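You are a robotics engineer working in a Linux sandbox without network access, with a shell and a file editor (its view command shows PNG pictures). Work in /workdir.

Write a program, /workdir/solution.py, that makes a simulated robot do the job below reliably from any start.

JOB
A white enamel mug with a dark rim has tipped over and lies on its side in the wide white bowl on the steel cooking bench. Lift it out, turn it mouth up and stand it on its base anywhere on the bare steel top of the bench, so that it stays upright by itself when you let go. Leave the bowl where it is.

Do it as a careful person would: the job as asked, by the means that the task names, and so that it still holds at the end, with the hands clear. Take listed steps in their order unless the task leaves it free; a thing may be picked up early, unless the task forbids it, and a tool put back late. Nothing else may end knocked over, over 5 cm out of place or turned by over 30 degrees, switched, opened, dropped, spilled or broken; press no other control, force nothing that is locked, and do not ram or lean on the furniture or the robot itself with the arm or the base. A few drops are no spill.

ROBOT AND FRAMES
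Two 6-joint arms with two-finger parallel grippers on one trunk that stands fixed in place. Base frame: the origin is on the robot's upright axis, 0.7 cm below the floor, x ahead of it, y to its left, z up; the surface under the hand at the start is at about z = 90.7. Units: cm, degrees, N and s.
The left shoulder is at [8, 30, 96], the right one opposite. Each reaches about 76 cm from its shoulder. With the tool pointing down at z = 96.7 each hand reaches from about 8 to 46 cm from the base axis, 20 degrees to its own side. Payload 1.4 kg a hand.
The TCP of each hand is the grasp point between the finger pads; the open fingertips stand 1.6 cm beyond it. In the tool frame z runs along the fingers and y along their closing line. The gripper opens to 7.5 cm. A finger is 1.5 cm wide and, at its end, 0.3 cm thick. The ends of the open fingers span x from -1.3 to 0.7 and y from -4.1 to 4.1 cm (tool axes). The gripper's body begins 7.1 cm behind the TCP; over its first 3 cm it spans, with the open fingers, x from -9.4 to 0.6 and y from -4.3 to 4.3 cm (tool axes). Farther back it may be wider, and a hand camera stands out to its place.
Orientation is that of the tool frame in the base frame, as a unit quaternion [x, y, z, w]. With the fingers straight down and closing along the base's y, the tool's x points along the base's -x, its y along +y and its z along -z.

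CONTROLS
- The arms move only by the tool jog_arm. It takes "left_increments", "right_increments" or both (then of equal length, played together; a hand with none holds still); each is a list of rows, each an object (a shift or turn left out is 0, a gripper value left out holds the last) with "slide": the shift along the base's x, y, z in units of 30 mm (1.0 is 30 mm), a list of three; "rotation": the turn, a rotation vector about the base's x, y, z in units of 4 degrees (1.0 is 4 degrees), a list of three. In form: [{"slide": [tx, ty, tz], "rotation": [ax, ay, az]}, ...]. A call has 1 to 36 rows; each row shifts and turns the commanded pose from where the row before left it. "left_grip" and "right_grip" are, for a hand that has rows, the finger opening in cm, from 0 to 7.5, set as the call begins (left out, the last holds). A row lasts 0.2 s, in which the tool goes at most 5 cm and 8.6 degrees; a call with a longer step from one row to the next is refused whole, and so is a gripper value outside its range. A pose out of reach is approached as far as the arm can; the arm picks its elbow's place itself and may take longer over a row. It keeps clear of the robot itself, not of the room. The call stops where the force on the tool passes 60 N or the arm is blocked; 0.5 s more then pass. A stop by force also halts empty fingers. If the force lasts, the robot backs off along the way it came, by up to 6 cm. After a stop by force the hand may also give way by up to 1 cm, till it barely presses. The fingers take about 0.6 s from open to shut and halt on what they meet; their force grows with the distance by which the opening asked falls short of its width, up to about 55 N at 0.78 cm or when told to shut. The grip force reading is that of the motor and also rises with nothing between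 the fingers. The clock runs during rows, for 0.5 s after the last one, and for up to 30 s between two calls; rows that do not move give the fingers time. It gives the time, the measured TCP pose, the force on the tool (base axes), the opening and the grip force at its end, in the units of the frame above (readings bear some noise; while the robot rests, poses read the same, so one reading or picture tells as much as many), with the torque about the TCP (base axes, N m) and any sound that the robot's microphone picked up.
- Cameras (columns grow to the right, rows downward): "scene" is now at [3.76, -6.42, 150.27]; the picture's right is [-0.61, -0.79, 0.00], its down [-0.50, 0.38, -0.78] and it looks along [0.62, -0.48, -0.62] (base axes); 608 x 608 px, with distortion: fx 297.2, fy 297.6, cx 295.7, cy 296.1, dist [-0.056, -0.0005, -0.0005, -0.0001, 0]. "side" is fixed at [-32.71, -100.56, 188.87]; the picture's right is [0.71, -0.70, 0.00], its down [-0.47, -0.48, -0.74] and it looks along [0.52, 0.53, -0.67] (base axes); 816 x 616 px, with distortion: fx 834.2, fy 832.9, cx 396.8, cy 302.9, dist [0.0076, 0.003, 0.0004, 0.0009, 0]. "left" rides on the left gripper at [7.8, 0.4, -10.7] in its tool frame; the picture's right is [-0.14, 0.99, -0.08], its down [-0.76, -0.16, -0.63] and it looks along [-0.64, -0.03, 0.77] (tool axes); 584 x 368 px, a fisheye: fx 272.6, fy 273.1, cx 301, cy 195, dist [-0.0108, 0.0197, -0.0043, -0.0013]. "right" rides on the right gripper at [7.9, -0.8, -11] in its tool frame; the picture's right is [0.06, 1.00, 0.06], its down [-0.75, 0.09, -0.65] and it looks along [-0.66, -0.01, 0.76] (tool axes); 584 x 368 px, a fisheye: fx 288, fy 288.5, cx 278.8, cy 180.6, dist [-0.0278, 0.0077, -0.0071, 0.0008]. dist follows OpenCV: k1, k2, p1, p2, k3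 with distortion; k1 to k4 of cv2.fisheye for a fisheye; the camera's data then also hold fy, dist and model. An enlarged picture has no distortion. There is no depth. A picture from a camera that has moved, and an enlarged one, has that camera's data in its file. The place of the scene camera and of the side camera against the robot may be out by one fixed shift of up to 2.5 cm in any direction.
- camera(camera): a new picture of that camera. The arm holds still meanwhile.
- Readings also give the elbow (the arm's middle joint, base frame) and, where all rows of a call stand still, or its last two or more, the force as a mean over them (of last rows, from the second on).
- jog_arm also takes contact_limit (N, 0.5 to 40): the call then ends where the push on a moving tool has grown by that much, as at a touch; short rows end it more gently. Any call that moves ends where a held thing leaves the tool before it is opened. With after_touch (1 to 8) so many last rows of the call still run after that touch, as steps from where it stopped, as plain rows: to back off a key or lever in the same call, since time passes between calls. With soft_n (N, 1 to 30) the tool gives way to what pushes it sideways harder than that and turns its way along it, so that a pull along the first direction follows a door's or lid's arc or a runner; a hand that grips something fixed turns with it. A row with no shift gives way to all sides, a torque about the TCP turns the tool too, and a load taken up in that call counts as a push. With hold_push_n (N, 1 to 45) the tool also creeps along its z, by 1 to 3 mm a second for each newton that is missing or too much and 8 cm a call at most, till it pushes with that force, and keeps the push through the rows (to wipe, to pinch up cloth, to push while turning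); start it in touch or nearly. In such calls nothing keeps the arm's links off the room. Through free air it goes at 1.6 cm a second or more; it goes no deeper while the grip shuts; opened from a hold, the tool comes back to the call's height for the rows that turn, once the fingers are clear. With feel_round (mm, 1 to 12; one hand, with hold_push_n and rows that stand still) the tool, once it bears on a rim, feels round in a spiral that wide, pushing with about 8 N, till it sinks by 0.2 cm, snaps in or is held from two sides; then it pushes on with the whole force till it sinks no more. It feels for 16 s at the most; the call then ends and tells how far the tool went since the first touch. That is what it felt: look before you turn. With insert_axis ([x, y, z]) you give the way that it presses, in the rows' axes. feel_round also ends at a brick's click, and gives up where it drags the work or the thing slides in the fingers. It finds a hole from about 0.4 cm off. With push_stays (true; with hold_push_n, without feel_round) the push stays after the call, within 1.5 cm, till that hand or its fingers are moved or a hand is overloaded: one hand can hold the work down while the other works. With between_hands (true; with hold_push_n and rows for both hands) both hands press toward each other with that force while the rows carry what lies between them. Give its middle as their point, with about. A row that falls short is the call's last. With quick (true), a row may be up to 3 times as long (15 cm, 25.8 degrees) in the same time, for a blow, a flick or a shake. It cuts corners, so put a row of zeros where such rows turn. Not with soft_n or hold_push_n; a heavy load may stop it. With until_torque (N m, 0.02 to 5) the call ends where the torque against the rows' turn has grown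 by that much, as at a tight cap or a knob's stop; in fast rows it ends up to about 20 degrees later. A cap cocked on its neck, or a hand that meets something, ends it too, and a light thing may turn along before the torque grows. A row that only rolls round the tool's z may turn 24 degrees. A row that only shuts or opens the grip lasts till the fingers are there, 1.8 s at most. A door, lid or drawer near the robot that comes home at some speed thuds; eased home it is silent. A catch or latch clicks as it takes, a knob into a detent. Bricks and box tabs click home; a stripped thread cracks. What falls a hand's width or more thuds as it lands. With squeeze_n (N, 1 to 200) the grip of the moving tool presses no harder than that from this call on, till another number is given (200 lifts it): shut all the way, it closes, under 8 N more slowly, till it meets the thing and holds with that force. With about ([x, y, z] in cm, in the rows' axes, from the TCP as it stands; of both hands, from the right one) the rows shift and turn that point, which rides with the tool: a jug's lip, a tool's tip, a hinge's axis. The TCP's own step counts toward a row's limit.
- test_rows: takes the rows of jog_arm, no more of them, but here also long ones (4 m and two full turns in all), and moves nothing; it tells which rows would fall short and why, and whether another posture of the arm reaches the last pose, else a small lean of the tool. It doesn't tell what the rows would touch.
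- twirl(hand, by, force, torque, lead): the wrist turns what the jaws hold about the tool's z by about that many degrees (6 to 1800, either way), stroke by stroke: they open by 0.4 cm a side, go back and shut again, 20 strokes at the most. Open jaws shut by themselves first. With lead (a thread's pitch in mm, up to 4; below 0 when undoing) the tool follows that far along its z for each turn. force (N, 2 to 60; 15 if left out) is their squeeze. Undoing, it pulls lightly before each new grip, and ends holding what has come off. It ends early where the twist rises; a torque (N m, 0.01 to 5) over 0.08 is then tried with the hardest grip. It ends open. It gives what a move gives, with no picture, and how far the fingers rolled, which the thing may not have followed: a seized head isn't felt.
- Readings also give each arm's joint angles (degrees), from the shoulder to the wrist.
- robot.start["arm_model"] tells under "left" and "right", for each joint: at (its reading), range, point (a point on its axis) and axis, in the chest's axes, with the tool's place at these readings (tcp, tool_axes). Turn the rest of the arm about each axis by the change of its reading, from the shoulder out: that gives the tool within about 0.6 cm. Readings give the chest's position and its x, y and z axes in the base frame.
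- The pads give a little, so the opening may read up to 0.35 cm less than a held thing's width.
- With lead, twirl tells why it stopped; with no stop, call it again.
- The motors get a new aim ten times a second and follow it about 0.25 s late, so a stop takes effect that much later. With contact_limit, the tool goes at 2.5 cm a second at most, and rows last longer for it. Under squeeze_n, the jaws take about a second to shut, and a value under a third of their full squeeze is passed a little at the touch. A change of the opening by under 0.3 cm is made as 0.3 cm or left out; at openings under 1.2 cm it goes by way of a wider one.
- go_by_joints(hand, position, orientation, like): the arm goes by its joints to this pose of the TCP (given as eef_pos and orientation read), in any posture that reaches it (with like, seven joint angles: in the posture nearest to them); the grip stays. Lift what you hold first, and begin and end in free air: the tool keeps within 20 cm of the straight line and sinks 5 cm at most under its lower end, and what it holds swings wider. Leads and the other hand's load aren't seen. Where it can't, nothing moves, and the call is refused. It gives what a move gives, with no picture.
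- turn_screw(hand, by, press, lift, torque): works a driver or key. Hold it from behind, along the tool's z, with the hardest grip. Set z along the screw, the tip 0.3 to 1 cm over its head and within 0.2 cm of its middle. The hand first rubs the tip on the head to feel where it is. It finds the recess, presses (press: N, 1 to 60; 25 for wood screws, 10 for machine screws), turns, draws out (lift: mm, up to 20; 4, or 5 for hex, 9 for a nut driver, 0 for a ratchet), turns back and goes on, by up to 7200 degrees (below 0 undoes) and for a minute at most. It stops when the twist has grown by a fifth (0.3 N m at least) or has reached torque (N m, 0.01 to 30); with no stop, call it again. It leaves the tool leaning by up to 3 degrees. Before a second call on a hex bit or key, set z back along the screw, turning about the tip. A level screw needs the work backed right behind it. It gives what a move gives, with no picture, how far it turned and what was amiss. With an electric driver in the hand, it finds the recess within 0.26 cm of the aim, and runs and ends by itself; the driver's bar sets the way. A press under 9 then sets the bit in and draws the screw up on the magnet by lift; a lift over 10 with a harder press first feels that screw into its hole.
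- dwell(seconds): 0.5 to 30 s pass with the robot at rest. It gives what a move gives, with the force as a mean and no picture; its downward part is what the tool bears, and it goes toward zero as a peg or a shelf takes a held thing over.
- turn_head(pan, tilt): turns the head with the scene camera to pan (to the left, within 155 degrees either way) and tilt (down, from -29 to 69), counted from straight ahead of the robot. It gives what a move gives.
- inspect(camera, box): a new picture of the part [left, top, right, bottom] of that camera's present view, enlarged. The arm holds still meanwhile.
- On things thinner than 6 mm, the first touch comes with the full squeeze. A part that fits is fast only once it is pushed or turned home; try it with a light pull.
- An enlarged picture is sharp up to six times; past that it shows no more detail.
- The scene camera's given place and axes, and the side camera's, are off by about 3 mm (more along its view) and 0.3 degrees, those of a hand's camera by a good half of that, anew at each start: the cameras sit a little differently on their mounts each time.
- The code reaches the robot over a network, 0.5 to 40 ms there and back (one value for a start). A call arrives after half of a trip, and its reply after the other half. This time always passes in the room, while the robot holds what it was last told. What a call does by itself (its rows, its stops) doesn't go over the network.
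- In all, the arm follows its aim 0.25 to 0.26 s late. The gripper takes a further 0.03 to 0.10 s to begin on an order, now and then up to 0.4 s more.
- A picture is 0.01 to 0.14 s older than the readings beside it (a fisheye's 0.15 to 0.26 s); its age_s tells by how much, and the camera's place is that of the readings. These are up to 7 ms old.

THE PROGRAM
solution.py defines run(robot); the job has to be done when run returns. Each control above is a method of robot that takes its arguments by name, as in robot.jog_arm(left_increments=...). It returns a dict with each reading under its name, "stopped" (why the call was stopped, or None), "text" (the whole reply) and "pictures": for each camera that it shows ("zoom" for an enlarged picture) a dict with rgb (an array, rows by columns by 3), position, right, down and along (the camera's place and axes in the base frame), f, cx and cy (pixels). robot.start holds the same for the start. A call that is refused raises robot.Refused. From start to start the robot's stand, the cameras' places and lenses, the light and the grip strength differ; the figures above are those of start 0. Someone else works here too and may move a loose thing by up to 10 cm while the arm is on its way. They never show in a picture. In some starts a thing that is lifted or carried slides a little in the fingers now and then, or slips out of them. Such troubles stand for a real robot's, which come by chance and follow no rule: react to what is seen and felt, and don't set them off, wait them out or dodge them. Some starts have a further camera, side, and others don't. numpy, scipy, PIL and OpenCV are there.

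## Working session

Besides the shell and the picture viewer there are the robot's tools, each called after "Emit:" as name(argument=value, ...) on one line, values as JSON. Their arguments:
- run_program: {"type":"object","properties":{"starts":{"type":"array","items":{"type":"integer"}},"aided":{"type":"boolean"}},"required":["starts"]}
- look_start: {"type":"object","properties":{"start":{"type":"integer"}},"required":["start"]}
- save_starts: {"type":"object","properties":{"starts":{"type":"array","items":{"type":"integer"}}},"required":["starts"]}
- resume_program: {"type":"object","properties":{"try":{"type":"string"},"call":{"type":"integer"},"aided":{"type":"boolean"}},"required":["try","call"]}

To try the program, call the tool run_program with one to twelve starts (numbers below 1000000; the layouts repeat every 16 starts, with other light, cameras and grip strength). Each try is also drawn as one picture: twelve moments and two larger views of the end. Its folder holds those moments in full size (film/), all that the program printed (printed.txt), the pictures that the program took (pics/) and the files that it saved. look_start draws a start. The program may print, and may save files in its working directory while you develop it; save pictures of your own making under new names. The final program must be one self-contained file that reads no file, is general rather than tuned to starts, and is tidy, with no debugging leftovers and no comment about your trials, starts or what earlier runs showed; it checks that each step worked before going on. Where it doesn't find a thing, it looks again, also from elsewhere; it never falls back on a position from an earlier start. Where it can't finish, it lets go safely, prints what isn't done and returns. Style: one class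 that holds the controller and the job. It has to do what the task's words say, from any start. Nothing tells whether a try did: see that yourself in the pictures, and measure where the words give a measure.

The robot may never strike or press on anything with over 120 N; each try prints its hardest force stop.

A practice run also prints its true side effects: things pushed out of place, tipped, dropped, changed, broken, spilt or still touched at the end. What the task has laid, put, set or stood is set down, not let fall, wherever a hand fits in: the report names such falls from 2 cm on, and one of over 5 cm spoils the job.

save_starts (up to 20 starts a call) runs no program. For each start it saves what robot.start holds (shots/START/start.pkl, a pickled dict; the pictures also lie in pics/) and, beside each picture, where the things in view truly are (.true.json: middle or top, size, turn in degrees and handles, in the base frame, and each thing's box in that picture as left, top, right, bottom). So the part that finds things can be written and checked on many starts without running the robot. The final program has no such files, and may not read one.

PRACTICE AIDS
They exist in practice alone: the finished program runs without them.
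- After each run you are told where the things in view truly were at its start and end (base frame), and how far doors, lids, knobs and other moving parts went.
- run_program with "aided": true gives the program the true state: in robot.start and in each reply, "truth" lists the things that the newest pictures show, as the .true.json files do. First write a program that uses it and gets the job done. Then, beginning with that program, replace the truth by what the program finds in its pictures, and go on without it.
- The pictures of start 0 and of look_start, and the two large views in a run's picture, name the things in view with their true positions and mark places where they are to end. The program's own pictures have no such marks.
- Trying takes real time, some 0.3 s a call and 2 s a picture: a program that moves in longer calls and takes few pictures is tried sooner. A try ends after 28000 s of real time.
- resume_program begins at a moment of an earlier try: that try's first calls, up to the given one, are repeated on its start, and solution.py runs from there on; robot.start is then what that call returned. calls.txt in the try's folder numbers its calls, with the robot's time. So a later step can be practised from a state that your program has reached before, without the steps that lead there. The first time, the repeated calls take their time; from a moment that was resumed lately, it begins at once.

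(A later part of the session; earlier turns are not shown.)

```bash
cd /workdir && sed -n 420,900p core.py
```

```text
        views = []
        for aside in (-30, 30, 0, -45, 45):
            self.face(self.bearing(near) + aside, 42)
            view = self.find_rim(self.zoom(near, 13), near, 14)
            pairs = [(a, b) for earlier in views for a in earlier for b in view]
            views.append(view)
            if not pairs:
                continue
            pair = max(pairs, key=lambda p: abs(p[0][0][1] @ p[1][0][1]))
            if abs(pair[0][0][1] @ pair[1][0][1]) > np.cos(np.radians(7)):
                (middle, axis), seen = max(pair, key=lambda sight: len(sight[1]))
                line = middle - self.scene["position"]
                far_side = (seen - middle) @ self.unit(line - axis * (line @ axis)) > 2
                return middle, axis if far_side.sum() >= 2 else -axis
        return None

    def find_handle(self, picture):
        """The side of the mug that shows a bright loop; if none does, it is behind the mug."""
        (middle, axis), eye = self.mug, picture["position"]
        sides, t = self.circle(0, axis, 1, 36), np.radians(np.linspace(-80, 90, 18))[:, None]
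        loops = middle + self.radius * (sides[:, None] * (1.08 + 0.6 * np.cos(t)) + axis * (0.52 * np.sin(t) - 0.82))
        lines = loops - eye
        sideways = self.unit(np.cross(np.gradient(loops, axis=1), lines))
        grid = loops[:, :, None] + np.linspace(-1.2, 1.2, 25)[:, None] * sideways[:, :, None]
        light = self.sample(picture, self.log_colours(picture, 1).mean(2), grid.reshape(-1, 25, 3))[0]
        slope = ndimage.uniform_filter1d(np.diff(light.reshape(grid.shape[:3])).clip(-0.05, 0.05), 3, 1)
        bright = np.minimum(slope[..., :12].max(2), -slope[..., 12:].min(2))
        at_mouth = eye + lines * ((middle - eye) @ axis / (lines @ axis))[..., None]
        shown = np.linalg.norm(at_mouth - middle, axis=-1) > self.radius + 1.2
        score = (bright * shown).sum(1) / (shown.sum(1) + 2)
        return sides[np.argmax(score if score.max() > 0.011 else sides @ (middle - eye))]

    # ------------------------------------------------------------------ finding the bowl and the bench

    def find_rings(self, picture, middle, half, cell, radii, count=1):
        """The best level, bright rings at the height of middle: (centre, radius, share seen)."""
        steps = np.arange(-half, half, cell)
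        grid = middle + np.stack([*np.meshgrid(steps, steps), np.zeros((len(steps),) * 2)], -1)
        light, inside = self.sample(picture, self.log_colours(picture, 0.7).mean(2), grid)
        if not inside.any():
            return []
        gy, gx = np.gradient(light)
        edges = (gx + 1j * gy)**2
        bright = ndimage.maximum_filter(light, 5) > np.median(light[inside]) - 0.1
        edges *= (inside & bright) / (np.abs(edges) + 0.012**2)
        scores = []
        for radius in radii:
            k = np.arange(-int(radius / cell) - 3, int(radius / cell) + 4)
            spokes = k[None] + 1j * k[:, None]
            ring = np.exp(-0.5 * ((np.abs(spokes) - radius / cell) / 0.6)**2)
            scores.append(fftconvolve(edges, ring / ring.sum() * np.exp(-2j * np.angle(spokes)), "same").real)
        score, size, rings = np.max(scores, 0), np.argmax(scores, 0), []
        for _ in range(count):
            k = np.unravel_index(score.argmax(), score.shape)
            rings.append((grid[k], radii[size[k]], score[k]))
            score[np.linalg.norm(grid - grid[k], axis=-1) < 8] = 0
        return rings

    def bowl_candidates(self):
        ahead = self.unit(self.scene["along"] * [1, 1, 0]) * 65
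        middle = ahead + UP * (self.bench_z + BOWL_RADIUS * BOWL_PROFILE[-1, 1])
        rings = self.find_rings(self.scene, middle, 55, 0.4, BOWL_RADIUS * np.arange(0.85, 1.16, 0.03), 4)
        return sorted((c for c, _, share in rings if share > 0.45), key=lambda c: np.linalg.norm(c - middle))

    def measure(self, mug):
        """Fix the scale from the mug and the bowl round it: sizes, places and the bench's height."""
        eye = self.scene["position"]
        per_radius = (mug[0] - eye) / MUG_RADIUS
        body = per_radius - mug[1] * MUG_HEIGHT / 2
        lowest = body[2] - abs(mug[1][2]) * MUG_HEIGHT / 2 - np.hypot(*mug[1][:2])
        radius = (BENCH_HEIGHT + 0.7 - eye[2]) / lowest
        guess = np.r_[(eye + body * radius)[:2], BENCH_HEIGHT + BOWL_RADIUS * BOWL_PROFILE[-1, 1]]
        rings = self.find_rings(self.zoom(guess, 24), guess, 24, 0.2, BOWL_RADIUS * np.arange(0.85, 1.15, 0.006))
        if not rings or rings[0][2] < 0.45:
            return False
        top, size, _ = rings[0]
        bowl_per_radius = (top - eye) / size
        ratio = body[:2] @ bowl_per_radius[:2] / (bowl_per_radius[:2] @ bowl_per_radius[:2])
        if np.linalg.norm((top - guess)[:2]) < 3:
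            radius = 0.35 * radius + 0.65 * BOWL_RADIUS / ratio
            size = radius * ratio
        self.radius = radius
        self.mug = eye + per_radius * radius, mug[1]
        self.bowl = eye + (bowl_per_radius - UP * BOWL_PROFILE[-1, 1]) * size, size
        self.bench_z = self.bowl[0][2]
        return True

    def track_bowl(self, picture):
        """Follow the bowl if it has been shifted; gives the shift."""
        foot, size = self.bowl
        top = foot + UP * size * BOWL_PROFILE[-1, 1]
        rings = self.find_rings(picture, top, 26, 0.25, [size])
        moved = rings[0][0] - top if rings and rings[0][2] > 0.33 else np.zeros(3)
        self.bowl = foot + moved, size
        return moved

    def find_edge(self, picture):
        """The bench's front edge is the first long straight line in front of the bowl."""
        foot = self.bowl[0]
        light = self.log_colours(picture, 0.3).mean(2)
        along, inward = np.arange(-36, 36.1, 0.5), np.arange(-32, -2, 0.125)

        def lines(heading):
            way = self.turn(UP * heading)[:, 0]
            grid = foot + along[:, None] * np.cross(way, UP) + inward[:, None, None] * way
            values, inside = self.sample(picture, light, grid)
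            slope = np.gradient(values, axis=0)
            slope = np.clip(slope - ndimage.median_filter(slope, (15, 1)), -0.08, 0.08) * inside
            sharp = ndimage.maximum_filter1d(np.abs(ndimage.uniform_filter1d(slope, 21, 1)), 3, 0)
            return np.median(sharp, 1), way

        heading = self.bearing(foot)
        for steps in (np.arange(-55, 55, 1.0), np.arange(-1.4, 1.5, 0.2)):
            heading = max(heading + steps, key=lambda h: np.sum(lines(h)[0]**2))
        strength, way = lines(heading)
        strong = np.flatnonzero(strength > max(0.02, 0.35 * strength.max()))
        if len(strong):
            self.edge = foot + way * (inward[strong[-1]] + 0.3), way
        return len(strong) > 0

    def on_bench(self, along, inward):
        origin, way = self.edge
        return origin + np.multiply.outer(along, np.cross(way, UP)) + np.multiply.outer(inward, way)

    def inward(self, points):
        return (points - self.edge[0]) @ self.edge[1]

    def look_up(self, chart, points):
        along = (points - self.edge[0]) @ np.cross(self.edge[1], UP)
        rows = np.clip(np.rint((self.inward(points) - MAP_INWARD[0]) / CELL), 0, len(MAP_INWARD) - 1)
        columns = np.clip(np.rint((along - MAP_ALONG[0]) / CELL), 0, len(MAP_ALONG) - 1)
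        return chart[rows.astype(int), columns.astype(int)]

    def hidden_by(self, points, centres, radii):
        """Which points lie in line with any of these spheres, seen from the scene camera."""
        eye = self.scene["position"]
        lines, hidden = self.unit(points - eye), np.zeros(points.shape[:-1], bool)
        for centre, radius in zip(centres - eye, radii):
            hidden |= lines @ centre > np.sqrt(max(centre @ centre - radius**2, 0))
        return hidden

    def map_bench(self, picture):
        """Chart the bare steel: smooth, grey and reached from the front edge without crossing a line."""
        along, inward = np.meshgrid(MAP_ALONG, MAP_INWARD)
        grid = self.on_bench(along, inward)
        colours, inside = self.sample(picture, self.log_colours(picture, 0.9), grid)
        foot, size = self.bowl
        known = np.array([foot + UP * size * 0.8, self.body_middle(self.mug)])
        mirrored = known - 2 * np.outer(known[:, 2] - self.bench_z, UP)
        explained = self.hidden_by(grid, np.r_[known, mirrored], [size + 1.2, 2.3 * self.radius] * 2)
        unseen = ~inside
        for hand in HANDS:
            position, rotation = self.pose(hand)
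            centres, radii = self.spheres(hand, position[None], rotation[None], self.gap(hand))
            unseen |= self.hidden_by(grid, centres[0], radii + 4)

        light = colours.mean(2)
        tint = cv2.GaussianBlur(colours - light[..., None], (0, 0), 1.5)
        grey = np.median(tint[inside & (inward > 1) & (inward < 8)], 0)
        marks = (np.hypot(*np.gradient(light)) > 0.05) | (np.linalg.norm(tint - grey, axis=-1) > 0.12)
        marks = np.where(explained | unseen, self.marks, marks & (inward > 1.5))
        _, labels, stats, _ = cv2.connectedComponentsWithStats(marks.astype(np.uint8))
        self.marks = marks & (stats[labels, cv2.CC_STAT_AREA] >= 25)
        self.unseen &= unseen
        things = np.maximum.accumulate(self.marks, 0) | (self.unseen & (inward > 15))
        self.clutter = (ndimage.distance_transform_edt(~things) - ndimage.distance_transform_edt(things)) * CELL
        self.steel = ndimage.distance_transform_edt(~things & ~(self.unseen & (inward > 9))) * CELL

    def look_at_bench(self):
        return self.zoom(self.edge[0] + self.edge[1] * 13 if self.edge else self.bowl[0], 48)

    def search_places(self):
        """Where to look for the mug: where it was, in anything like a bowl, then all over the bench."""
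        if self.mug:
            self.face(self.bearing(self.mug[0]))
            yield np.r_[self.mug[0][:2], self.bench_z + 6], 16
        first = self.bearing(self.bowl[0]) if self.bowl else self.robot.start["head pan, tilt"][0]
        for pan in first + np.array([0, 50, -50] + ([] if self.bowl else [100, -100])):
            self.face(pan)
            for place in self.bowl_candidates():
                yield place, 14
        for pan in first + np.array([0, 20, -20, 40, -40]):
            self.face(pan)
            for distance in (58, 88):
                yield self.turn(UP * pan)[:, 0] * distance + UP * (self.bench_z + 5), 19

    def survey(self):
        """With the arms out of the way, find the mug, the bowl and the free steel."""
        for hand in HANDS:
            self.fold(hand)
        for place, half in self.search_places():
            rims = self.find_rim(self.zoom(place, half), place, 1.6 * half)
            mug = self.sight_mug(rims[0][0][0]) if rims else None
            if mug is None:
                continue
            self.face(self.bearing(mug[0]))
            picture = self.zoom(mug[0], 13)
            mug = self.track(picture, mug, 8, 15, 13) or mug
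            if self.radius:
                self.mug = mug
            elif not self.measure(mug):
                continue
            self.handle = self.find_handle(picture)
            picture = self.look_at_bench()
            self.track_bowl(picture)
            if self.edge or self.find_edge(picture):
                self.map_bench(picture)
                return True
        return False

    # ------------------------------------------------------------------ planning

    def to_bowl(self, points):
        """Distance of points from the bowl's shell."""
        foot, size = self.bowl
        d = points - foot
        flat = np.stack([np.hypot(d[..., 0], d[..., 1]), d[..., 2]], -1)
        nearest = np.inf
        for a, b in zip(BOWL_PROFILE * size, BOWL_PROFILE[1:] * size):
            t = np.clip((flat - a) @ (b - a) / ((b - a) @ (b - a)), 0, 1)
            nearest = np.minimum(nearest, np.linalg.norm(flat - a - t[..., None] * (b - a), axis=-1))
        return nearest - 0.15

    def to_clutter(self, points):
        """Distance of points from the other things, which may be taller the deeper in they are."""
        beside, height = self.look_up(self.clutter, points), points[..., 2] - self.bench_z
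        return np.minimum(np.maximum(beside, height - 9), np.maximum(beside + 7, height - 25))

    def leeway(self, hand, poses, gap):
        """For each pose of the empty hand: room to the arm's limits, and clearance from the room."""
        position, rotation = (np.array(part) for part in zip(*poses))
        centres, radii = self.spheres(hand, position, rotation, gap)
        centres = centres - self.bias
        bench = np.maximum(centres[..., 2] - self.bench_z, -self.inward(centres))
        clear = np.min([bench, self.to_bowl(centres), self.to_clutter(centres)], 0) - radii
        return self.inverse(hand, position, rotation)[1], clear.min(1)

    @staticmethod
    def shortfall(value, wanted):
        return np.maximum(wanted - value, 0)**2

    def rim_side(self, axis, around):
        """The way out from the mug's axis at an angle from the top of the rim, or from its back."""
        top = UP if self.mug[1][2] < 0.93 else self.edge[1]
        return self.turn(axis * around) @ self.unit(top - axis * (axis @ top))

    def pinch(self, mug, grasp):
        """The hand's pose on the rim, and its way in.

        A grasp is: where round the rim from the top, which finger is outside, the fingers'
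        lean along the rim, their dive toward the outside of the wall, and how deep they go.
        """
        (middle, axis), (around, side, lean, dive, _) = mug, grasp
        outward = self.rim_side(axis, around)
        on_rim = middle + outward * (self.radius - 0.3)
        tip = self.turn(np.cross(axis, outward) * dive)
        deeper, y = tip @ -axis, side * tip @ outward
        z = self.turn(-y * lean) @ deeper
        rotation = np.c_[np.cross(y, z), y, z]
        position = (on_rim - rotation @ self.pinch_point(grasp)
                    + tip @ outward * np.sin(np.radians(dive)) - deeper * dive / 100)
        return (position, rotation), self.unit(z + deeper - axis)

    @staticmethod
    def pinch_point(grasp):
        """The middle of the line along which the rim crosses the fingers, in the hand's frame."""
        _, _, lean, _, depth = grasp
        return np.array([lean / 110 - 0.35 - depth / 4, 0, -depth])

    def in_grip(self, grasp):
        """Where a grasp leaves the mug in the hand's frame; the thick rim tips it a little."""
        _, side, lean, _, _ = grasp
        tipped = self.turn([0, lean, 0]) @ self.turn([-6 * side, 0, 0])
        return self.pinch_point(grasp) - tipped[:, 1] * side * (self.radius - 0.4), -tipped[:, 2]

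    def viewpoint(self, grasp):
        """Where the hand's camera looks into the mouth ahead of a pinch."""
        around, side, lean, dive, _ = grasp
        position, rotation = self.pinch(self.mug, (around, side, min(lean, 35), dive, 1.0))[0]
        return position - 9.5 * rotation[:, 2] + 2 * UP, rotation

    def holding_at(self, held, body, rotation):
        """The tool position that has the middle of the held mug's body at a place."""
        return body + self.bias - rotation @ self.body_middle(held)

    def safe_height(self, places):
        """How high the middle of the mug has to be at these places, however it is turned."""
        foot, size = self.bowl
        reach = self.radius * HANDLE_REACH
        beside = np.linalg.norm((places - foot)[..., :2], axis=-1) - size - reach
        over_bowl = size * BOWL_PROFILE[-1, 1] - 3 * np.maximum(beside - 0.5, 0)
        over_things = 9 - 3 * np.maximum(self.look_up(self.clutter, places) - self.radius - 1, 0)
        return self.bench_z + 1.35 * self.radius + 1.8 + self.sag + np.maximum(over_bowl, over_things).clip(0)

    def within_reach(self, hand, held, places, rotations, spare):
        """Poses that hold the mug at these places, the wrist straightened as far as reach requires."""
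        outstretched = self.unit(places - ARM_BASE[hand] - 15 * UP)
        fingers = rotations[:, :, 2]
        angles = np.degrees(np.arccos(np.clip(np.sum(fingers * outstretched, 1), -1, 1)))
        turns = np.multiply.outer(np.linspace(0, 0.7, 22), self.unit(np.cross(fingers, outstretched)) * angles[:, None])
        turned = self.turn(turns.reshape(-1, 3)) @ np.tile(rotations, (len(turns), 1, 1))
        positions = self.holding_at(held, np.tile(places, (len(turns), 1)), turned)
        room = self.inverse(hand, positions, turned)[1].reshape(len(turns), -1)
        chosen = np.minimum(room, spare).argmax(0) * len(places) + np.arange(len(places))
        return list(zip(positions[chosen], turned[chosen]))

    def carry_path(self, hand, held, body, rotation, spot, upright, early):
        """Poses that turn the lifted mug and bring it over the spot, above the bench all the way."""
        t = np.linspace(0, 1, 17)
        places = body + t[:, None] * (spot - body)
        places[:, 2] = self.safe_height(places)
        turned = np.minimum(t / early, 1)
        rotations = self.turn(turned[:, None] * self.turn_between(rotation, upright)) @ rotation
        return self.within_reach(hand, held, places, rotations, 1.2)

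    def spots(self):
        """Places of bare steel that the mug can stand on, with a cost for a tight fit."""
        places = self.on_bench(*np.meshgrid(np.arange(-40, 40.1, 2), np.arange(6, 30, 1.0))).reshape(-1, 3)
        foot, size = self.bowl
        to_edge = self.inward(places) - self.radius
        to_things = self.look_up(self.steel, places) - self.radius
        to_bowl = np.linalg.norm(places - foot, axis=1) - size - self.radius * HANDLE_REACH
        cost = self.shortfall(to_edge, 5) + self.shortfall(to_things, 5) + self.shortfall(to_bowl, 5.5)
        fits = (to_edge > 1.5) & (to_things > 2.5) & (to_bowl > 2.5)
        fits &= ~self.hidden_by(places, [foot + UP * size * 0.8], [size + self.radius])
        return places[fits], cost[fits]

    def plan_carry(self, hand, held, body, rotation, spots, tries):
        """The cheapest way to stand the held mug down, (cost, spot, path), or None.

        At the end of its reach the arm may have to set the mug on its base with a slight tilt.
        """
        places, tight = spots
        headings, tilts = self.turn(np.outer(np.arange(-140, 141, 10), UP)), np.arange(0, 25, 6)
        uprights = np.concatenate([headings @ self.swing(rotation @ self.turn([0, tilt, 0]) @ held[1], UP) @ rotation
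                                   for tilt in tilts])
        where, how = (k.ravel() for k in np.indices((len(places), len(uprights))))
        standing = self.holding_at(held, places[where] + UP * self.radius * MUG_HEIGHT / 2, uprights[how])
        joints, room = self.inverse(hand, standing + 3 * UP, uprights[how])
        twist = np.linalg.norm(self.turn_between(rotation, uprights), axis=1)[how]
        cost = (tight[where] + self.shortfall(room, 4) + np.linalg.norm(places - body, axis=1)[where] / 10
                + (twist / 90)**2 + (joints[:, 4] / 50)**2 + (tilts[how // len(headings)] / 4)**2
                + 1000 * (room < 0.5))
        plans = []
        for k in np.argsort(cost)[:tries]:
            if cost[k] >= min([1000] + [plan[0] for plan in plans]):
                break
            spot, upright = places[where[k]], uprights[how[k]]
            centres, radii = self.spheres(hand, standing[k][None] + 4 * UP, upright[None], 1)
            ring = self.circle(spot + UP * (self.radius * MUG_HEIGHT + 4), UP, self.radius, 12)
            unseen = self.hidden_by(ring, centres[0] - self.bias, np.maximum(radii, 1)).mean()
            for early in (0.5, 0.75, 1.0):
                path = self.carry_path(hand, held, body, rotation, spot, upright, early)
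                room, clear = self.leeway(hand, path + [(standing[k], upright)], RELEASE_GAP)
                if room.min() > 0.3 and clear.min() > 1.5:
                    plans.append((cost[k] + self.shortfall(room.min(), 2.5) + self.shortfall(clear.min(), 4)
                                  + 6 * unseen**2 + early, spot, path))
        return min(plans, key=lambda plan: plan[0], default=None)

    def grasp_options(self, hand, around, side):
        """For each lean, the cheapest grasp at this place on the rim that the hand can get to."""
        axis = self.mug[1]
        place_cost = (6 * (1 - np.cos(np.radians(around))) * (1 - axis[2]**2)
                      + self.shortfall(self.angle(self.rim_side(axis, around), self.handle), 58) / 15)
        for lean in (5, 20, 30, 37, 44, 50):
            grasps = [(around, side, lean, dive, depth) for dive in range(0, 43, 6) for depth in (1.2, 2.0)]
            poses = []
            for grasp in grasps:
                (position, rotation), way_in = self.pinch(self.mug, grasp)
                poses += [(position - d * way_in, rotation) for d in (0, 2, 4.5)] + [self.viewpoint(grasp)]
            room, clear = (x.reshape(len(grasps), -1).min(1) for x in self.leeway(hand, poses, OPEN_GAP))
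            dive, depth = np.array(grasps).T[3:]
            cost = (self.shortfall(room, 4) + 4 * self.shortfall(clear, 2.2) + 2 * self.shortfall(depth, 2.4)
                    + (dive / 18)**2 + ((lean - 22) / 14)**2 + self.shortfall(40, lean) / 36 + place_cost)
            cost[(room < 0.8) | (clear < 0.3)] = np.inf
            if cost.min() < np.inf:
                yield cost.min(), grasps[cost.argmin()]

    def plan_grasp(self, missed):
        """The hand and the grasp that best reach the mug and can then stand it down, or None."""
        self.bias, self.sag = np.zeros(3), 1.0
        body, spots = self.body_middle(self.mug), self.spots()
        hands = [hand for hand in HANDS if np.linalg.norm(body - ARM_BASE[hand]) < 85]
        arounds = [0, 180] + [sign * a for a in (15, 30, 50, 70, 90, 110, 130, 155) for sign in (1, -1)]
        arounds = [a for a in arounds if self.rim_side(self.mug[1], a)[2] > -0.4]
        options = [(cost + 4 * missed.count((hand, around, side)), hand, grasp)
                   for hand, around, side in product(hands, arounds, (1, -1))
                   for cost, grasp in self.grasp_options(hand, around, side)]
        best_cost, best = np.inf, None
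        for cost, hand, grasp in sorted(options):
            if cost + 3 >= best_cost:
                break
            rotation = self.pinch(self.mug, grasp)[0][1]
            carry = self.plan_carry(hand, self.in_grip(grasp), body, rotation, spots, 12)
            if carry and cost + carry[0] < best_cost:
                best_cost, best = cost + carry[0], (hand, grasp)
        return best

    # ------------------------------------------------------------------ the steps

    def reach_rim(self, grasp):
        """Guide the open fingers astride the rim by the hand's camera; tells whether they got there."""
        if not self.travel(self.hand, self.joints_of(self.hand, self.viewpoint(grasp)), grip=7.5):
            return False
        mug = self.track(self.picture(self.hand), self.mug, 6, 20)
        if mug is None:
            return False
        for standoff, tolerance in ((4.5, 0.6), (2.0, 0.45), (0.0, 0.3)):
            for look in range(5):
                pose, way_in = self.pinch(mug, grasp)
                if standoff > 4:
                    rotation = pose[1]
                target = pose[0] - standoff * way_in
                miss = np.linalg.norm(target - self.pose(self.hand)[0])
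                if miss < tolerance + 0.1 * look or look == 4:
                    break
                self.steer((target, rotation), 0.7 + standoff / 9, grip=OPEN_GAP)
                seen = self.follow(mug, 3.5, 30)
                if self.reading["stopped"] or (seen is None and standoff > 4):
                    return False
                mug = seen or mug
            if miss > 1.2:
                return False
        self.bias = mug[0] - self.mug[0]
        return True

    def grip_mug(self, grasp):
        self.shift(np.zeros(3), 1, grip=0)
        self.held = self.in_grip(grasp)
        return self.check_hold()

    def check_hold(self):
        """Tell whether the wall is between the fingers, and see how the mug sits in them."""
        if self.gap(self.hand) < 0.15:
            self.held = None
            return False
        position, rotation = self.pose(self.hand)
        seen = self.follow(self.carried(), 7, 70)
        if seen:
            self.held = (seen[0] - position) @ rotation, seen[1] @ rotation
        middle, axis = self.carried()
        self.mug = middle - self.bias, axis
        return True

    def sight_held(self):
        """Correct the held mug's pose and the bias by the scene camera, where it has a view."""
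        seen = self.track(self.zoom(self.mug[0], 13), self.mug, 8, 30, 17)
        if seen:
            self.bias, self.mug = self.carried()[0] - seen[0], seen

    def carried(self):
        """The held mug by the hand's readings."""
        position, rotation = self.pose(self.hand)
        return position + rotation @ self.held[0], rotation @ self.held[1]

    def lift(self):
        """Raise the mug clear of the bowl, and look whether anything has been moved meanwhile."""
        body, rotation = self.body_middle(self.mug), self.command[self.hand][1]
        places = body + np.outer(np.linspace(0.25, 1, 4), UP) * max(self.safe_height(body) - body[2], 0)
        self.move(self.hand, self.within_reach(self.hand, self.held, places, np.array([rotation] * 4), 0.6), 1.0)
        self.sag = np.clip(self.command[self.hand][0][2] - self.pose(self.hand)[0][2], 1, 3)
        if not self.check_hold():
            return False
        self.face(self.bearing(body))
        self.sight_held()
        picture = self.look_at_bench()
        self.track_bowl(picture)
        self.map_bench(picture)
        return self.check_hold()

    def carry(self):
        """Turn the mug mouth up on the way to a free spot; gives the spot."""
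        plan = self.plan_carry(self.hand, self.held, self.body_middle(self.mug), self.command[self.hand][1],
                               self.spots(), 400)
        if plan is None:
            return None
        _, spot, path = plan
        arrived = self.move(self.hand, path, 1.8)
        return spot if self.check_hold() and arrived else None

    def level(self, spot):
```

```bash
cd /workdir && sed -n '900,$p' core.py; cat dev.py; cat ed.py summ.py tl.py sc.py
```

```text
    def level(self, spot):
        """Bring the mug plumb over the spot, by the scene camera where it has a view."""
        for _ in range(3):
            self.face(self.bearing(spot))
            self.sight_held()
            body, (position, rotation) = self.body_middle(self.mug), self.command[self.hand]
            step = spot + UP * (self.radius * MUG_HEIGHT / 2 + 3.5) - body
            if np.linalg.norm(step[:2]) < 1 and self.angle(self.mug[1], UP) < 2.5:
                break
            shares = np.linspace(1, 0, 11)[:, None]
            turns = self.turn(shares * self.turn_between(np.eye(3), self.swing(self.mug[1], UP)))
            arm = rotation @ self.body_middle(self.held)
            positions, rotations = position + shares * step + arm - turns @ arm, turns @ rotation
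            k = np.argmax(np.r_[self.inverse(self.hand, positions, rotations)[1][:-1] > 0.3, True])
            self.move(self.hand, [(positions[k], rotations[k])], 1)
            if not self.check_hold():
                return False
        return True

    def lower(self):
        """Sink in small steps until the bench bears the mug and the hand no longer follows."""
        lags = []
        height = self.body_middle(self.mug)[2] - self.radius * MUG_HEIGHT / 2 - self.bench_z
        for _ in range(int((height + 7) / 0.5)):
            self.shift(-0.5 * UP, 0.6)
            if self.gap(self.hand) < 0.15:
                return False
            lags.append(self.pose(self.hand)[0][2] - self.command[self.hand][0][2])
            if lags[-1] > 2.4 or (len(lags) > 3 and lags[-1] > 1.4 and lags[-1] - lags[-4] > 0.85):
                self.shift(UP * (lags[-1] - 0.5), 0.6)
                return self.check_hold()
        return False

    def let_go(self):
        """Open, and draw the fingers out of the mouth and up."""
        self.shift(np.zeros(3), 1, grip=max(RELEASE_GAP, min(self.gap(self.hand), 7.5)))
        self.held = None
        position, rotation = self.command[self.hand]
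        out = position + 4.5 * self.unit(self.mug[1] - rotation[:, 2])
        self.move(self.hand, [(out, rotation), (out - 4 * rotation[:, 2] + UP, rotation)], 1)

    def stands_on_steel(self):
        middle, axis = self.mug
        return (self.angle(axis, UP) < 7 and abs(middle[2] - self.radius * MUG_HEIGHT - self.bench_z) < 2.5
                and min(self.inward(middle), self.look_up(self.clutter, middle)) > self.radius
                and np.linalg.norm((middle - self.bowl[0])[:2]) > self.bowl[1] + self.radius)

    def stand_mug(self):
        """Take the gripped mug to the steel; failing that, lower it onto whatever is below."""
        spot = self.carry() if self.lift() else None
        placed = spot is not None and self.level(spot) and self.lower()
        if not placed and self.held and self.check_hold():
            self.lower()
        return placed

    def work(self):
        """Gives what is left undone, or None."""
        missed, placed = [], False
        for attempt in range(ATTEMPTS + 1):
            if not self.survey():
                return "the mug, the bowl or the bench could not be seen"
            if placed and self.stands_on_steel():
                return None
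            plan = self.plan_grasp(missed) if attempt < ATTEMPTS else None
            if plan is None:
                return None if self.stands_on_steel() else "the mug does not stand on the bare steel"
            self.hand, grasp = plan
            gripped = self.reach_rim(grasp) and self.grip_mug(grasp)
            if not gripped:
                missed.append((self.hand, *grasp[:2]))
            placed = gripped and self.stand_mug()
            self.let_go()

    def run(self):
        undone = self.work()
        print(f"Not done: {undone}." if undone else "The mug stands upright on the bare steel.")


def run(robot):
    MugJob(robot).run()


# ---- development harness
import pickle as _pk, time as _tm, traceback as _tb
def _fmt(v):
    if isinstance(v,np.ndarray): return 'R' if v.ndim>1 else '['+' '.join('%.2f'%x for x in v[:8])+']'
    if isinstance(v,dict): return 'pic'
    if isinstance(v,(tuple,list)): return '('+','.join(_fmt(x) for x in v)+')' if len(v)<6 else 'list%d'%len(v)
    if isinstance(v,float): return '%.2f'%v
    return str(v)
class _Log:
    def __init__(s,robot,F): s.r=robot;s.L=[('start',{},robot.start)];s.start=robot.start;s.Refused=robot.Refused;s.F=F
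    def __getattr__(s,n):
        def f(**k):
            o=getattr(s.r,n)(**k);s.L.append((n,k,o))
            x=[l for l in o['text'].split('\n') if any(w in l for w in('reach','sound','hear','stopped','short'))]
            if x or o['stopped']: print('   !!',len(s.L)-1,n,o['stopped'],x,file=s.F,flush=True)
            return o
        return f
def _trace(job,log,F,states):
    for name in 'survey measure sight_mug track follow track_bowl find_edge plan_grasp reach_rim grip_mug check_hold lift carry level lower let_go stands_on_steel stand_mug move fold spin_mug recheck_bench'.split():
        if not hasattr(job,name): continue
        def wrap(fn,name=name):
            def g(*a,**k):
                t=_tm.process_time();r=fn(*a,**k);x=''
                if name=='move':
                    h=a[0];p=job.pose(h);x='at %s err %s q %s gap %.2f gf %.0f F %s'%(_fmt(p[0]),_fmt(p[0]-job.command[h][0]),job.joints_of(h,p).round().astype(int),job.gap(h),job.reading[h+'_gripper_force'],job.reading[h+'_wrist_force'])
                if name=='survey' and r: x='mug %s r %.2f bowl %s edge %s'%(_fmt(job.mug),job.radius,_fmt(job.bowl),_fmt(job.edge))
                if name=='check_hold': x='held %s bias %s'%(_fmt(job.held),_fmt(job.bias))
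                if name in('survey','lift'): states.append({k:v for k,v in job.__dict__.items() if not callable(v) and k!='robot'}|{'reading':dict(job.reading),'command':dict(job.command)})
                if name in('survey','plan_grasp'): x+=' cpu %.1f'%(_tm.process_time()-t)
                print(len(log.L)-1,'t%.0f'%job.reading['time_s'],name,_fmt(r),x,file=F,flush=True);return r
            return g
        setattr(job,name,wrap(getattr(job,name)))
def run(robot):
    F=open('out.txt','w');log=_Log(robot,F);job=MugJob(log);states=[];_trace(job,log,F,states)
    if '_hook' in globals(): _hook(job)
    try: job.run()
    except Exception: print(_tb.format_exc(),file=F,flush=True);raise
    finally: _pk.dump(log.L,open('log.pkl','wb'));_pk.dump(states,open('states.pkl','wb'))
class Ed:
    def __init__(s,f='core.py'): s.f=f;s.s=open(f).read()
    def rep(s,a,b):
        assert s.s.count(a)==1,(s.s.count(a),a);s.s=s.s.replace(a,b)
    def span(s,name):
        import re
        a=s.s.index('    def %s('%name);m=re.search(r'\n\n(    (def |@|# -)|\ndef )',s.s[a:]);return a,a+m.start()+1
    def method(s,name,text):
        a,b=s.span(name);s.s=s.s[:a]+text.lstrip('\n')+s.s[b+(0 if text else 1):]
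    def save(s): open(s.f,'w').write(s.s)
# one line per try: plan, holds, events
import sys,re,glob
for d in sorted(glob.glob('runs/%s_start*'%sys.argv[1]),key=lambda d:int(re.findall(r'start(\d+)',d)[0])):
    T=open(d+'/out.txt').read().split('\n');o=[];last=None
    for l in T:
        w=l.split()
        if 'plan_grasp' in l: o.append('\n   %s %s'%(w[0],w[3]))
        elif 'check_hold True' in l:
            v=list(map(float,re.findall(r'-?\d+\.\d+',l)));import math
            h=(v[2],math.degrees(math.atan2(-v[3],-v[5])))
            if last is None or abs(h[0]-last[0])>.35 or abs(h[1]-last[1])>4: o.append('%s:h%.1f/%.0f'%(w[0],*h));last=h
        elif '!!' in l: o.append(w[1]+':!'+' '.join(w[3:])[:90])
        elif re.search(r'(reach_rim|grip_mug|lift|carry|level|lower|stands_on_steel|survey|sight_mug|measure|find_edge|spin_mug) (None|False)',l): o.append('%s:%s-FAIL'%(w[0],w[2]));last=None
        elif 'track_bowl' in l and max(abs(float(x)) for x in re.findall(r'-?\d+\.\d+',l))>.8: o.append('%s:bowl%s'%(w[0],' '.join(w[3:5])))
        elif 'Error' in l: o.append(l)
    print(d[5:],*o,'END',T[-2][:40])
# compact log with truth
import sys,re;from util import *;from kin import mugpose
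np.set_printoptions(precision=2,suppress=True,linewidth=200)
d=sys.argv[1];a,b=(int(sys.argv[2]),int(sys.argv[3])) if len(sys.argv)>2 else (0,9999)
L=pickle.load(open(f'runs/{d}/log.pkl','rb'));done=set()
for l in open(f'runs/{d}/out.txt'):
    m=re.match(r'\s*(?:!! )?(\d+) ',l)
    if not m: print(l.rstrip());continue
    k=int(m.group(1))
    if not a<=k<=b or ' fold ' in l: continue
    x=''
    if k not in done and L[k][0] in('camera','inspect'):
        done.add(k);t={o['name']:o for o in L[k][2].get('truth',[])}
        if 'enamel mug' in t:
            try: c,ax=mugpose(t['enamel mug'])[:2];x+=f' | T {c} {ax}'
            except Exception: x+=' | Tc %s'%t['enamel mug']['centre']
        if 'noodle bowl' in t: x+=' B %s'%t['noodle bowl']['centre']
    print(re.sub(r' t\d+| F \[.*\]' if 'F' not in sys.argv else r' t\d+','',l.rstrip())+x)
# montage by call numbers: sc.py RUN:1,2,3 [RUN:..] scale ncols
import sys;from util import *
ims=[]
for a in sys.argv[1:-2]:
    d,ks=a.split(':');L=pickle.load(open(f'runs/{d}/log.pkl','rb'))
    for k in map(int,ks.split(',')):
        im=list(L[k][2]['pictures'].values())[0]['rgb'];s=float(sys.argv[-2]);ims.append(lab(cv2.resize(im,None,fx=s,fy=s,interpolation=cv2.INTER_AREA),d[9:]+':%d'%k))
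cv2.imwrite('tmp/show.png',mont(ims,int(sys.argv[-1])))
```

```bash
cd /workdir && cat core.py dev.py > solution.py && sed -n 30,50p runs/009_start24/calls.txt | cut -c1-150; python3 summ.py 010
```

```text
30 40.7 s camera
31 41.8 s jog_arm
32 41.8 s camera
33 43.8 s jog_arm
34 43.9 s camera
35 45.2 s jog_arm
36 45.2 s camera
37 48.3 s jog_arm
38 49.2 s jog_arm
39 52.3 s jog_arm
40 56.9 s jog_arm
41 57.9 s turn_head
42 58.9 s dwell
43 58.9 s camera
44 58.9 s inspect
45 60.7 s turn_head
46 61.7 s dwell
47 61.7 s camera
48 61.7 s inspect
49 63.8 s turn_head
50 64.8 s dwell
010_start24 
   22 (left,(0,1,37,30,2.00)) 36:h-1.6/45 46:h-0.7/39 END 91 t99 stands_on_steel True 
010_start25 
   22 (right,(0,-1,30,6,2.00)) 36:h-1.8/34 38:h-1.3/31 END 91 t97 stands_on_steel True 
010_start26 
   22 (left,(0,-1,30,30,2.00)) 34:h-1.6/35 75:h-0.8/34 END 95 t104 stands_on_steel True 
010_start27 
   22 (left,(0,1,44,6,2.00)) 32:h-1.7/47 34:h0.2/25 43:h0.6/25 END 87 t99 stands_on_steel True 
010_start28 
   22 (left,(0,1,37,12,2.00)) 34:h-1.8/43 36:h0.2/31 END 83 t93 stands_on_steel True 
010_start29 
   22 (right,(15,-1,30,12,2.00)) 36:h-1.3/38 END 88 t96 stands_on_steel True 
010_start30 
   22 (left,(0,-1,20,18,2.00)) 34:h-1.6/23 36:h0.4/20 END 88 t99 stands_on_steel True 
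010_start31 
   22 (left,(0,1,37,18,2.00)) 32:h-1.4/49 34:h3.2/24 49:h3.6/25 END 89 t99 stands_on_steel True 
010_start32 
   22 (right,(15,-1,30,24,2.00)) 34:h-1.3/38 45:h0.4/38 65:h-0.6/38 END 85 t94 stands_on_steel True 
010_start33 
   22 (left,(-15,1,44,24,2.00)) 36:h-1.4/55 END 91 t100 stands_on_steel True 
010_start34 
   22 (left,(-15,1,37,30,2.00)) 34:h-1.4/54 END 89 t99 stands_on_steel True 
010_start35 
   22 (left,(0,1,50,12,2.00)) 34:h-1.7/55 44:h-1.4/50 END 96 t105 stands_on_steel True 
```

Emit:
resume_program(try="009_start24", call=40, aided=true)

```text
start 24: the program ran to its end; ended at 146 s after 96 calls; force stops 0; side effects: none; picture: runs/011_start24/film.png
truly, at the start (base frame, cm): enamel mug middle [62.2, 14.5, 96.1], turned 79.0 degrees; cooking bench top top [80.4, 6.4, 90.6], turned -87.0 degrees; right hot plate heat dial middle [66.5, 32.2, 94.9], turned to 210.0 degrees (shut 210.0, open 0.0); noodle bowl middle [61.6, 13.2, 94.9], turned -13.0 degrees; left hot plate heat dial middle [65.3, 55.1, 94.9], turned to 210.0 degrees (shut 210.0, open 0.0); cooking bench drawer middle [64.8, 5.5, 76.7], slid to 0.0 (shut 0.0, open 49.5); hot plate middle [80.0, 44.4, 94.9], turned -87.0 degrees
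truly, at the end (base frame, cm): enamel mug middle [53.6, 38.7, 94.4], turned 130.0 degrees; cooking bench top top [80.4, 6.4, 90.6], turned -87.0 degrees; noodle bowl middle [62.0, 12.1, 94.9], turned -14.0 degrees; right hot plate heat dial middle [66.5, 32.2, 94.9], turned to 210.0 degrees (shut 210.0, open 0.0)
truly, parts that move: right hot plate heat dial turns from 210 (shut) to 0 (open) degrees: 210 at the start, 210 to 210 on the way, 210 at the end; left hot plate heat dial turns from 210 (shut) to 0 (open) degrees: 210 at the start, 210 to 210 on the way, 210 at the end; cooking bench drawer slides from 0 (shut) to 495 (open) mm: 0 at the start, 0 to 0 on the way, 0 at the end
The mug stands upright on the bare steel.
```

```bash
cd /workdir && python3 summ.py 011; python3 tl.py 011_start24 0 60 | cut -c1-260
```

```text
011_start24 
   18 (left,(-130,-1,37,0,1.20)) 30:h-1.4/45 40:h0.6/42 END 96 t146 stands_on_steel True 
12 sight_mug ([65.13 12.84 98.15],[-0.20 -0.08 0.98]) | T [60.92 12.37 99.56] [-0.19 -0.08  0.98] B [61.6, 12.8, 94.9]
16 track ([65.03 12.65 98.19],[-0.19 -0.08 0.98]) | T [60.92 12.37 99.56] [-0.19 -0.08  0.98] B [61.6, 12.8, 94.9]
17 measure True | T [60.92 12.37 99.56] [-0.19 -0.08  0.98] B [61.6, 12.8, 94.9]
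18 track_bowl [0.00 0.00 0.00] | T [60.92 12.37 99.56] [-0.19 -0.08  0.98] B [61.6, 12.8, 94.9]
18 find_edge True
18 survey True mug ([63.21 12.33 99.74],[-0.19 -0.08 0.98]) r 4.17 bowl ([63.96 12.52 91.20],9.50) edge ([50.66 11.76 91.20],[1.00 0.06 0.00]) cpu 3.5
18 plan_grasp (left,(-130,-1,37,0,1.20))  cpu 2.4
19 move True at [55.48 11.86 107.30] err [-0.13 0.03 0.16] q [-21  32  50  55   3  18] gap 7.47 gf 0
20 track ([62.00 12.06 99.40],[-0.19 -0.04 0.98]) | T [60.92 12.37 99.56] [-0.19 -0.08  0.98] B [61.6, 12.8, 94.9]
21 move True at [58.77 9.49 102.20] err [-0.11 0.39 0.39] q [-21  38  54  44   4  17] gap 3.77 gf 0
22 track ([61.86 12.01 99.55],[-0.20 -0.03 0.98]) | T [60.92 12.37 99.56] [-0.19 -0.08  0.98] B [61.6, 12.8, 94.9]
22 follow ([61.86 12.01 99.55],[-0.20 -0.03 0.98])
23 move True at [59.59 8.78 99.86] err [0.01 0.30 0.45] q [-21  38  59  37   5  17] gap 3.77 gf 0
24 track ([61.92 12.21 99.58],[-0.20 -0.03 0.98]) | T [60.92 12.37 99.56] [-0.19 -0.08  0.98] B [61.6, 12.8, 94.9]
24 follow ([61.92 12.21 99.58],[-0.20 -0.03 0.98])
25 move True at [60.14 8.72 98.08] err [-0.11 0.14 0.59] q [-21  40  60  35   5  16] gap 3.77 gf 0
26 track ([62.14 12.43 99.61],[-0.20 -0.04 0.98]) | T [60.93 12.36 99.55] [-0.19 -0.09  0.98] B [61.7, 12.8, 94.9]
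26 follow ([62.14 12.43 99.61],[-0.20 -0.04 0.98])
27 move True at [60.45 8.96 97.74] err [-0.13 -0.01 0.38] q [-21  40  61  34   5  16] gap 3.77 gf 0
28 track ([62.33 12.44 99.73],[-0.21 -0.04 0.98]) | T [60.93 12.36 99.55] [-0.19 -0.09  0.98] B [61.7, 12.8, 94.9]
28 follow ([62.33 12.44 99.73],[-0.21 -0.04 0.98])
28 reach_rim True
29 move True at [60.80 8.91 97.96] err [0.22 -0.06 0.60] q [-21  40  61  33   5  17] gap 0.85 gf 56
30 track None | T [62.22 11.48 99.72] [-0.03 -0.1   0.99] B [62.4, 12.1, 94.9]
30 follow ([62.32 11.76 100.00],[-0.06 -0.04 1.00])
30 check_hold True held ([-0.80 3.46 -1.40],[-0.70 0.08 -0.71]) bias [-0.89 0.11 -0.00]
30 grip_mug True
31 move True at [60.66 9.07 107.71] err [-0.03 0.14 -1.93] q [-21  41  38  49   4  15] gap 0.85 gf 56
32 track None | T [ 61.83  11.96 109.36] [-0.09 -0.08  0.99] B [62.0, 12.1, 94.9]
32 follow ([61.86 11.85 109.81],[-0.13 -0.01 0.99])
32 check_hold True held ([-0.87 3.29 -1.43],[-0.70 0.09 -0.71]) bias [-0.89 0.11 -0.00]
36 track None | T [ 61.83  11.96 109.36] [-0.09 -0.08  0.99] B [62.0, 12.1, 94.9]
37 track_bowl [0.00 -0.75 0.00] | T [ 61.83  11.96 109.36] [-0.09 -0.08  0.99] B [62.0, 12.1, 94.9]
38 track None | T [ 61.83  11.96 109.36] [-0.09 -0.08  0.99] B [62.0, 12.1, 94.9]
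38 follow ([61.80 11.82 109.77],[-0.12 -0.01 0.99])
38 check_hold True held ([-0.83 3.22 -1.44],[-0.71 0.09 -0.70]) bias [-0.89 0.11 -0.00]
38 lift True
39 move True at [57.71 37.10 100.87] err [-0.18 -0.23 -1.55] q [ 7 27 73 37 -3  4] gap 0.80 gf 56
40 track ([59.26 41.72 102.36],[-0.01 -0.02 1.00]) | T [ 56.87  40.   102.41] [ 0.04 -0.04  1.  ] B [62.0, 12.1, 94.9]
40 follow ([59.26 41.72 102.36],[-0.01 -0.02 1.00])
40 check_hold True held ([-2.23 4.55 0.55],[-0.67 0.06 -0.74]) bias [-0.89 0.11 -0.00]
40 carry [58.04 40.23 91.20]
44 track ([60.69 41.84 101.01],[0.02 -0.07 1.00]) | T [ 56.87  40.   102.41] [ 0.04 -0.04  1.  ] B [62.0, 12.1, 94.9]
45 move True at [55.21 35.76 102.49] err [-0.07 0.14 -1.38] q [ 6 20 80 37 -1  2] gap 0.80 gf 56
46 track ([56.78 40.47 103.73],[-0.03 0.04 1.00]) | T [ 54.34  39.01 103.92] [-0.    0.02  1.  ] B [62.0, 12.1, 94.9]
46 follow ([56.78 40.47 103.73],[-0.03 0.04 1.00])
46 check_hold True held ([-2.25 4.56 0.59],[-0.67 0.06 -0.74]) bias [-1.44 -0.10 1.38]
50 track ([58.90 41.43 101.61],[0.01 -0.02 1.00]) | T [ 54.34  39.01 103.92] [-0.    0.02  1.  ] B [62.0, 12.1, 94.9]
51 move True at [54.40 34.56 103.39] err [-0.02 0.17 -1.17] q [ 5 17 82 36  0  0] gap 0.80 gf 56
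52 track ([55.75 39.16 104.56],[-0.05 0.06 1.00]) | T [ 53.63  37.95 104.63] [0.02 0.05 1.  ] B [62.0, 12.1, 94.9]
52 follow ([55.75 39.16 104.56],[-0.05 0.06 1.00])
52 check_hold True held ([-2.10 4.44 0.45],[-0.67 0.06 -0.74]) bias [-2.12 -0.97 2.12]
56 track ([58.42 40.54 102.03],[-0.00 -0.01 1.00]) | T [ 53.63  37.95 104.63] [0.02 0.05 1.  ] B [62.0, 12.1, 94.9]
56 level True
57 move True at [54.23 34.47 102.77] err [-0.19 0.08 -1.29] q [ 5 17 83 36  0  0] gap 0.80 gf 56
58 move True at [54.17 34.45 102.24] err [-0.25 0.06 -1.32] q [ 5 17 84 35  0  0] gap 0.80 gf 56
59 move True at [54.15 34.46 101.70] err [-0.27 0.07 -1.36] q [ 5 17 85 34  0  0] gap 0.80 gf 56
60 move True at [54.17 34.50 101.27] err [-0.25 0.11 -1.29] q [ 5 17 86 33  0  0] gap 0.80 gf 56
```

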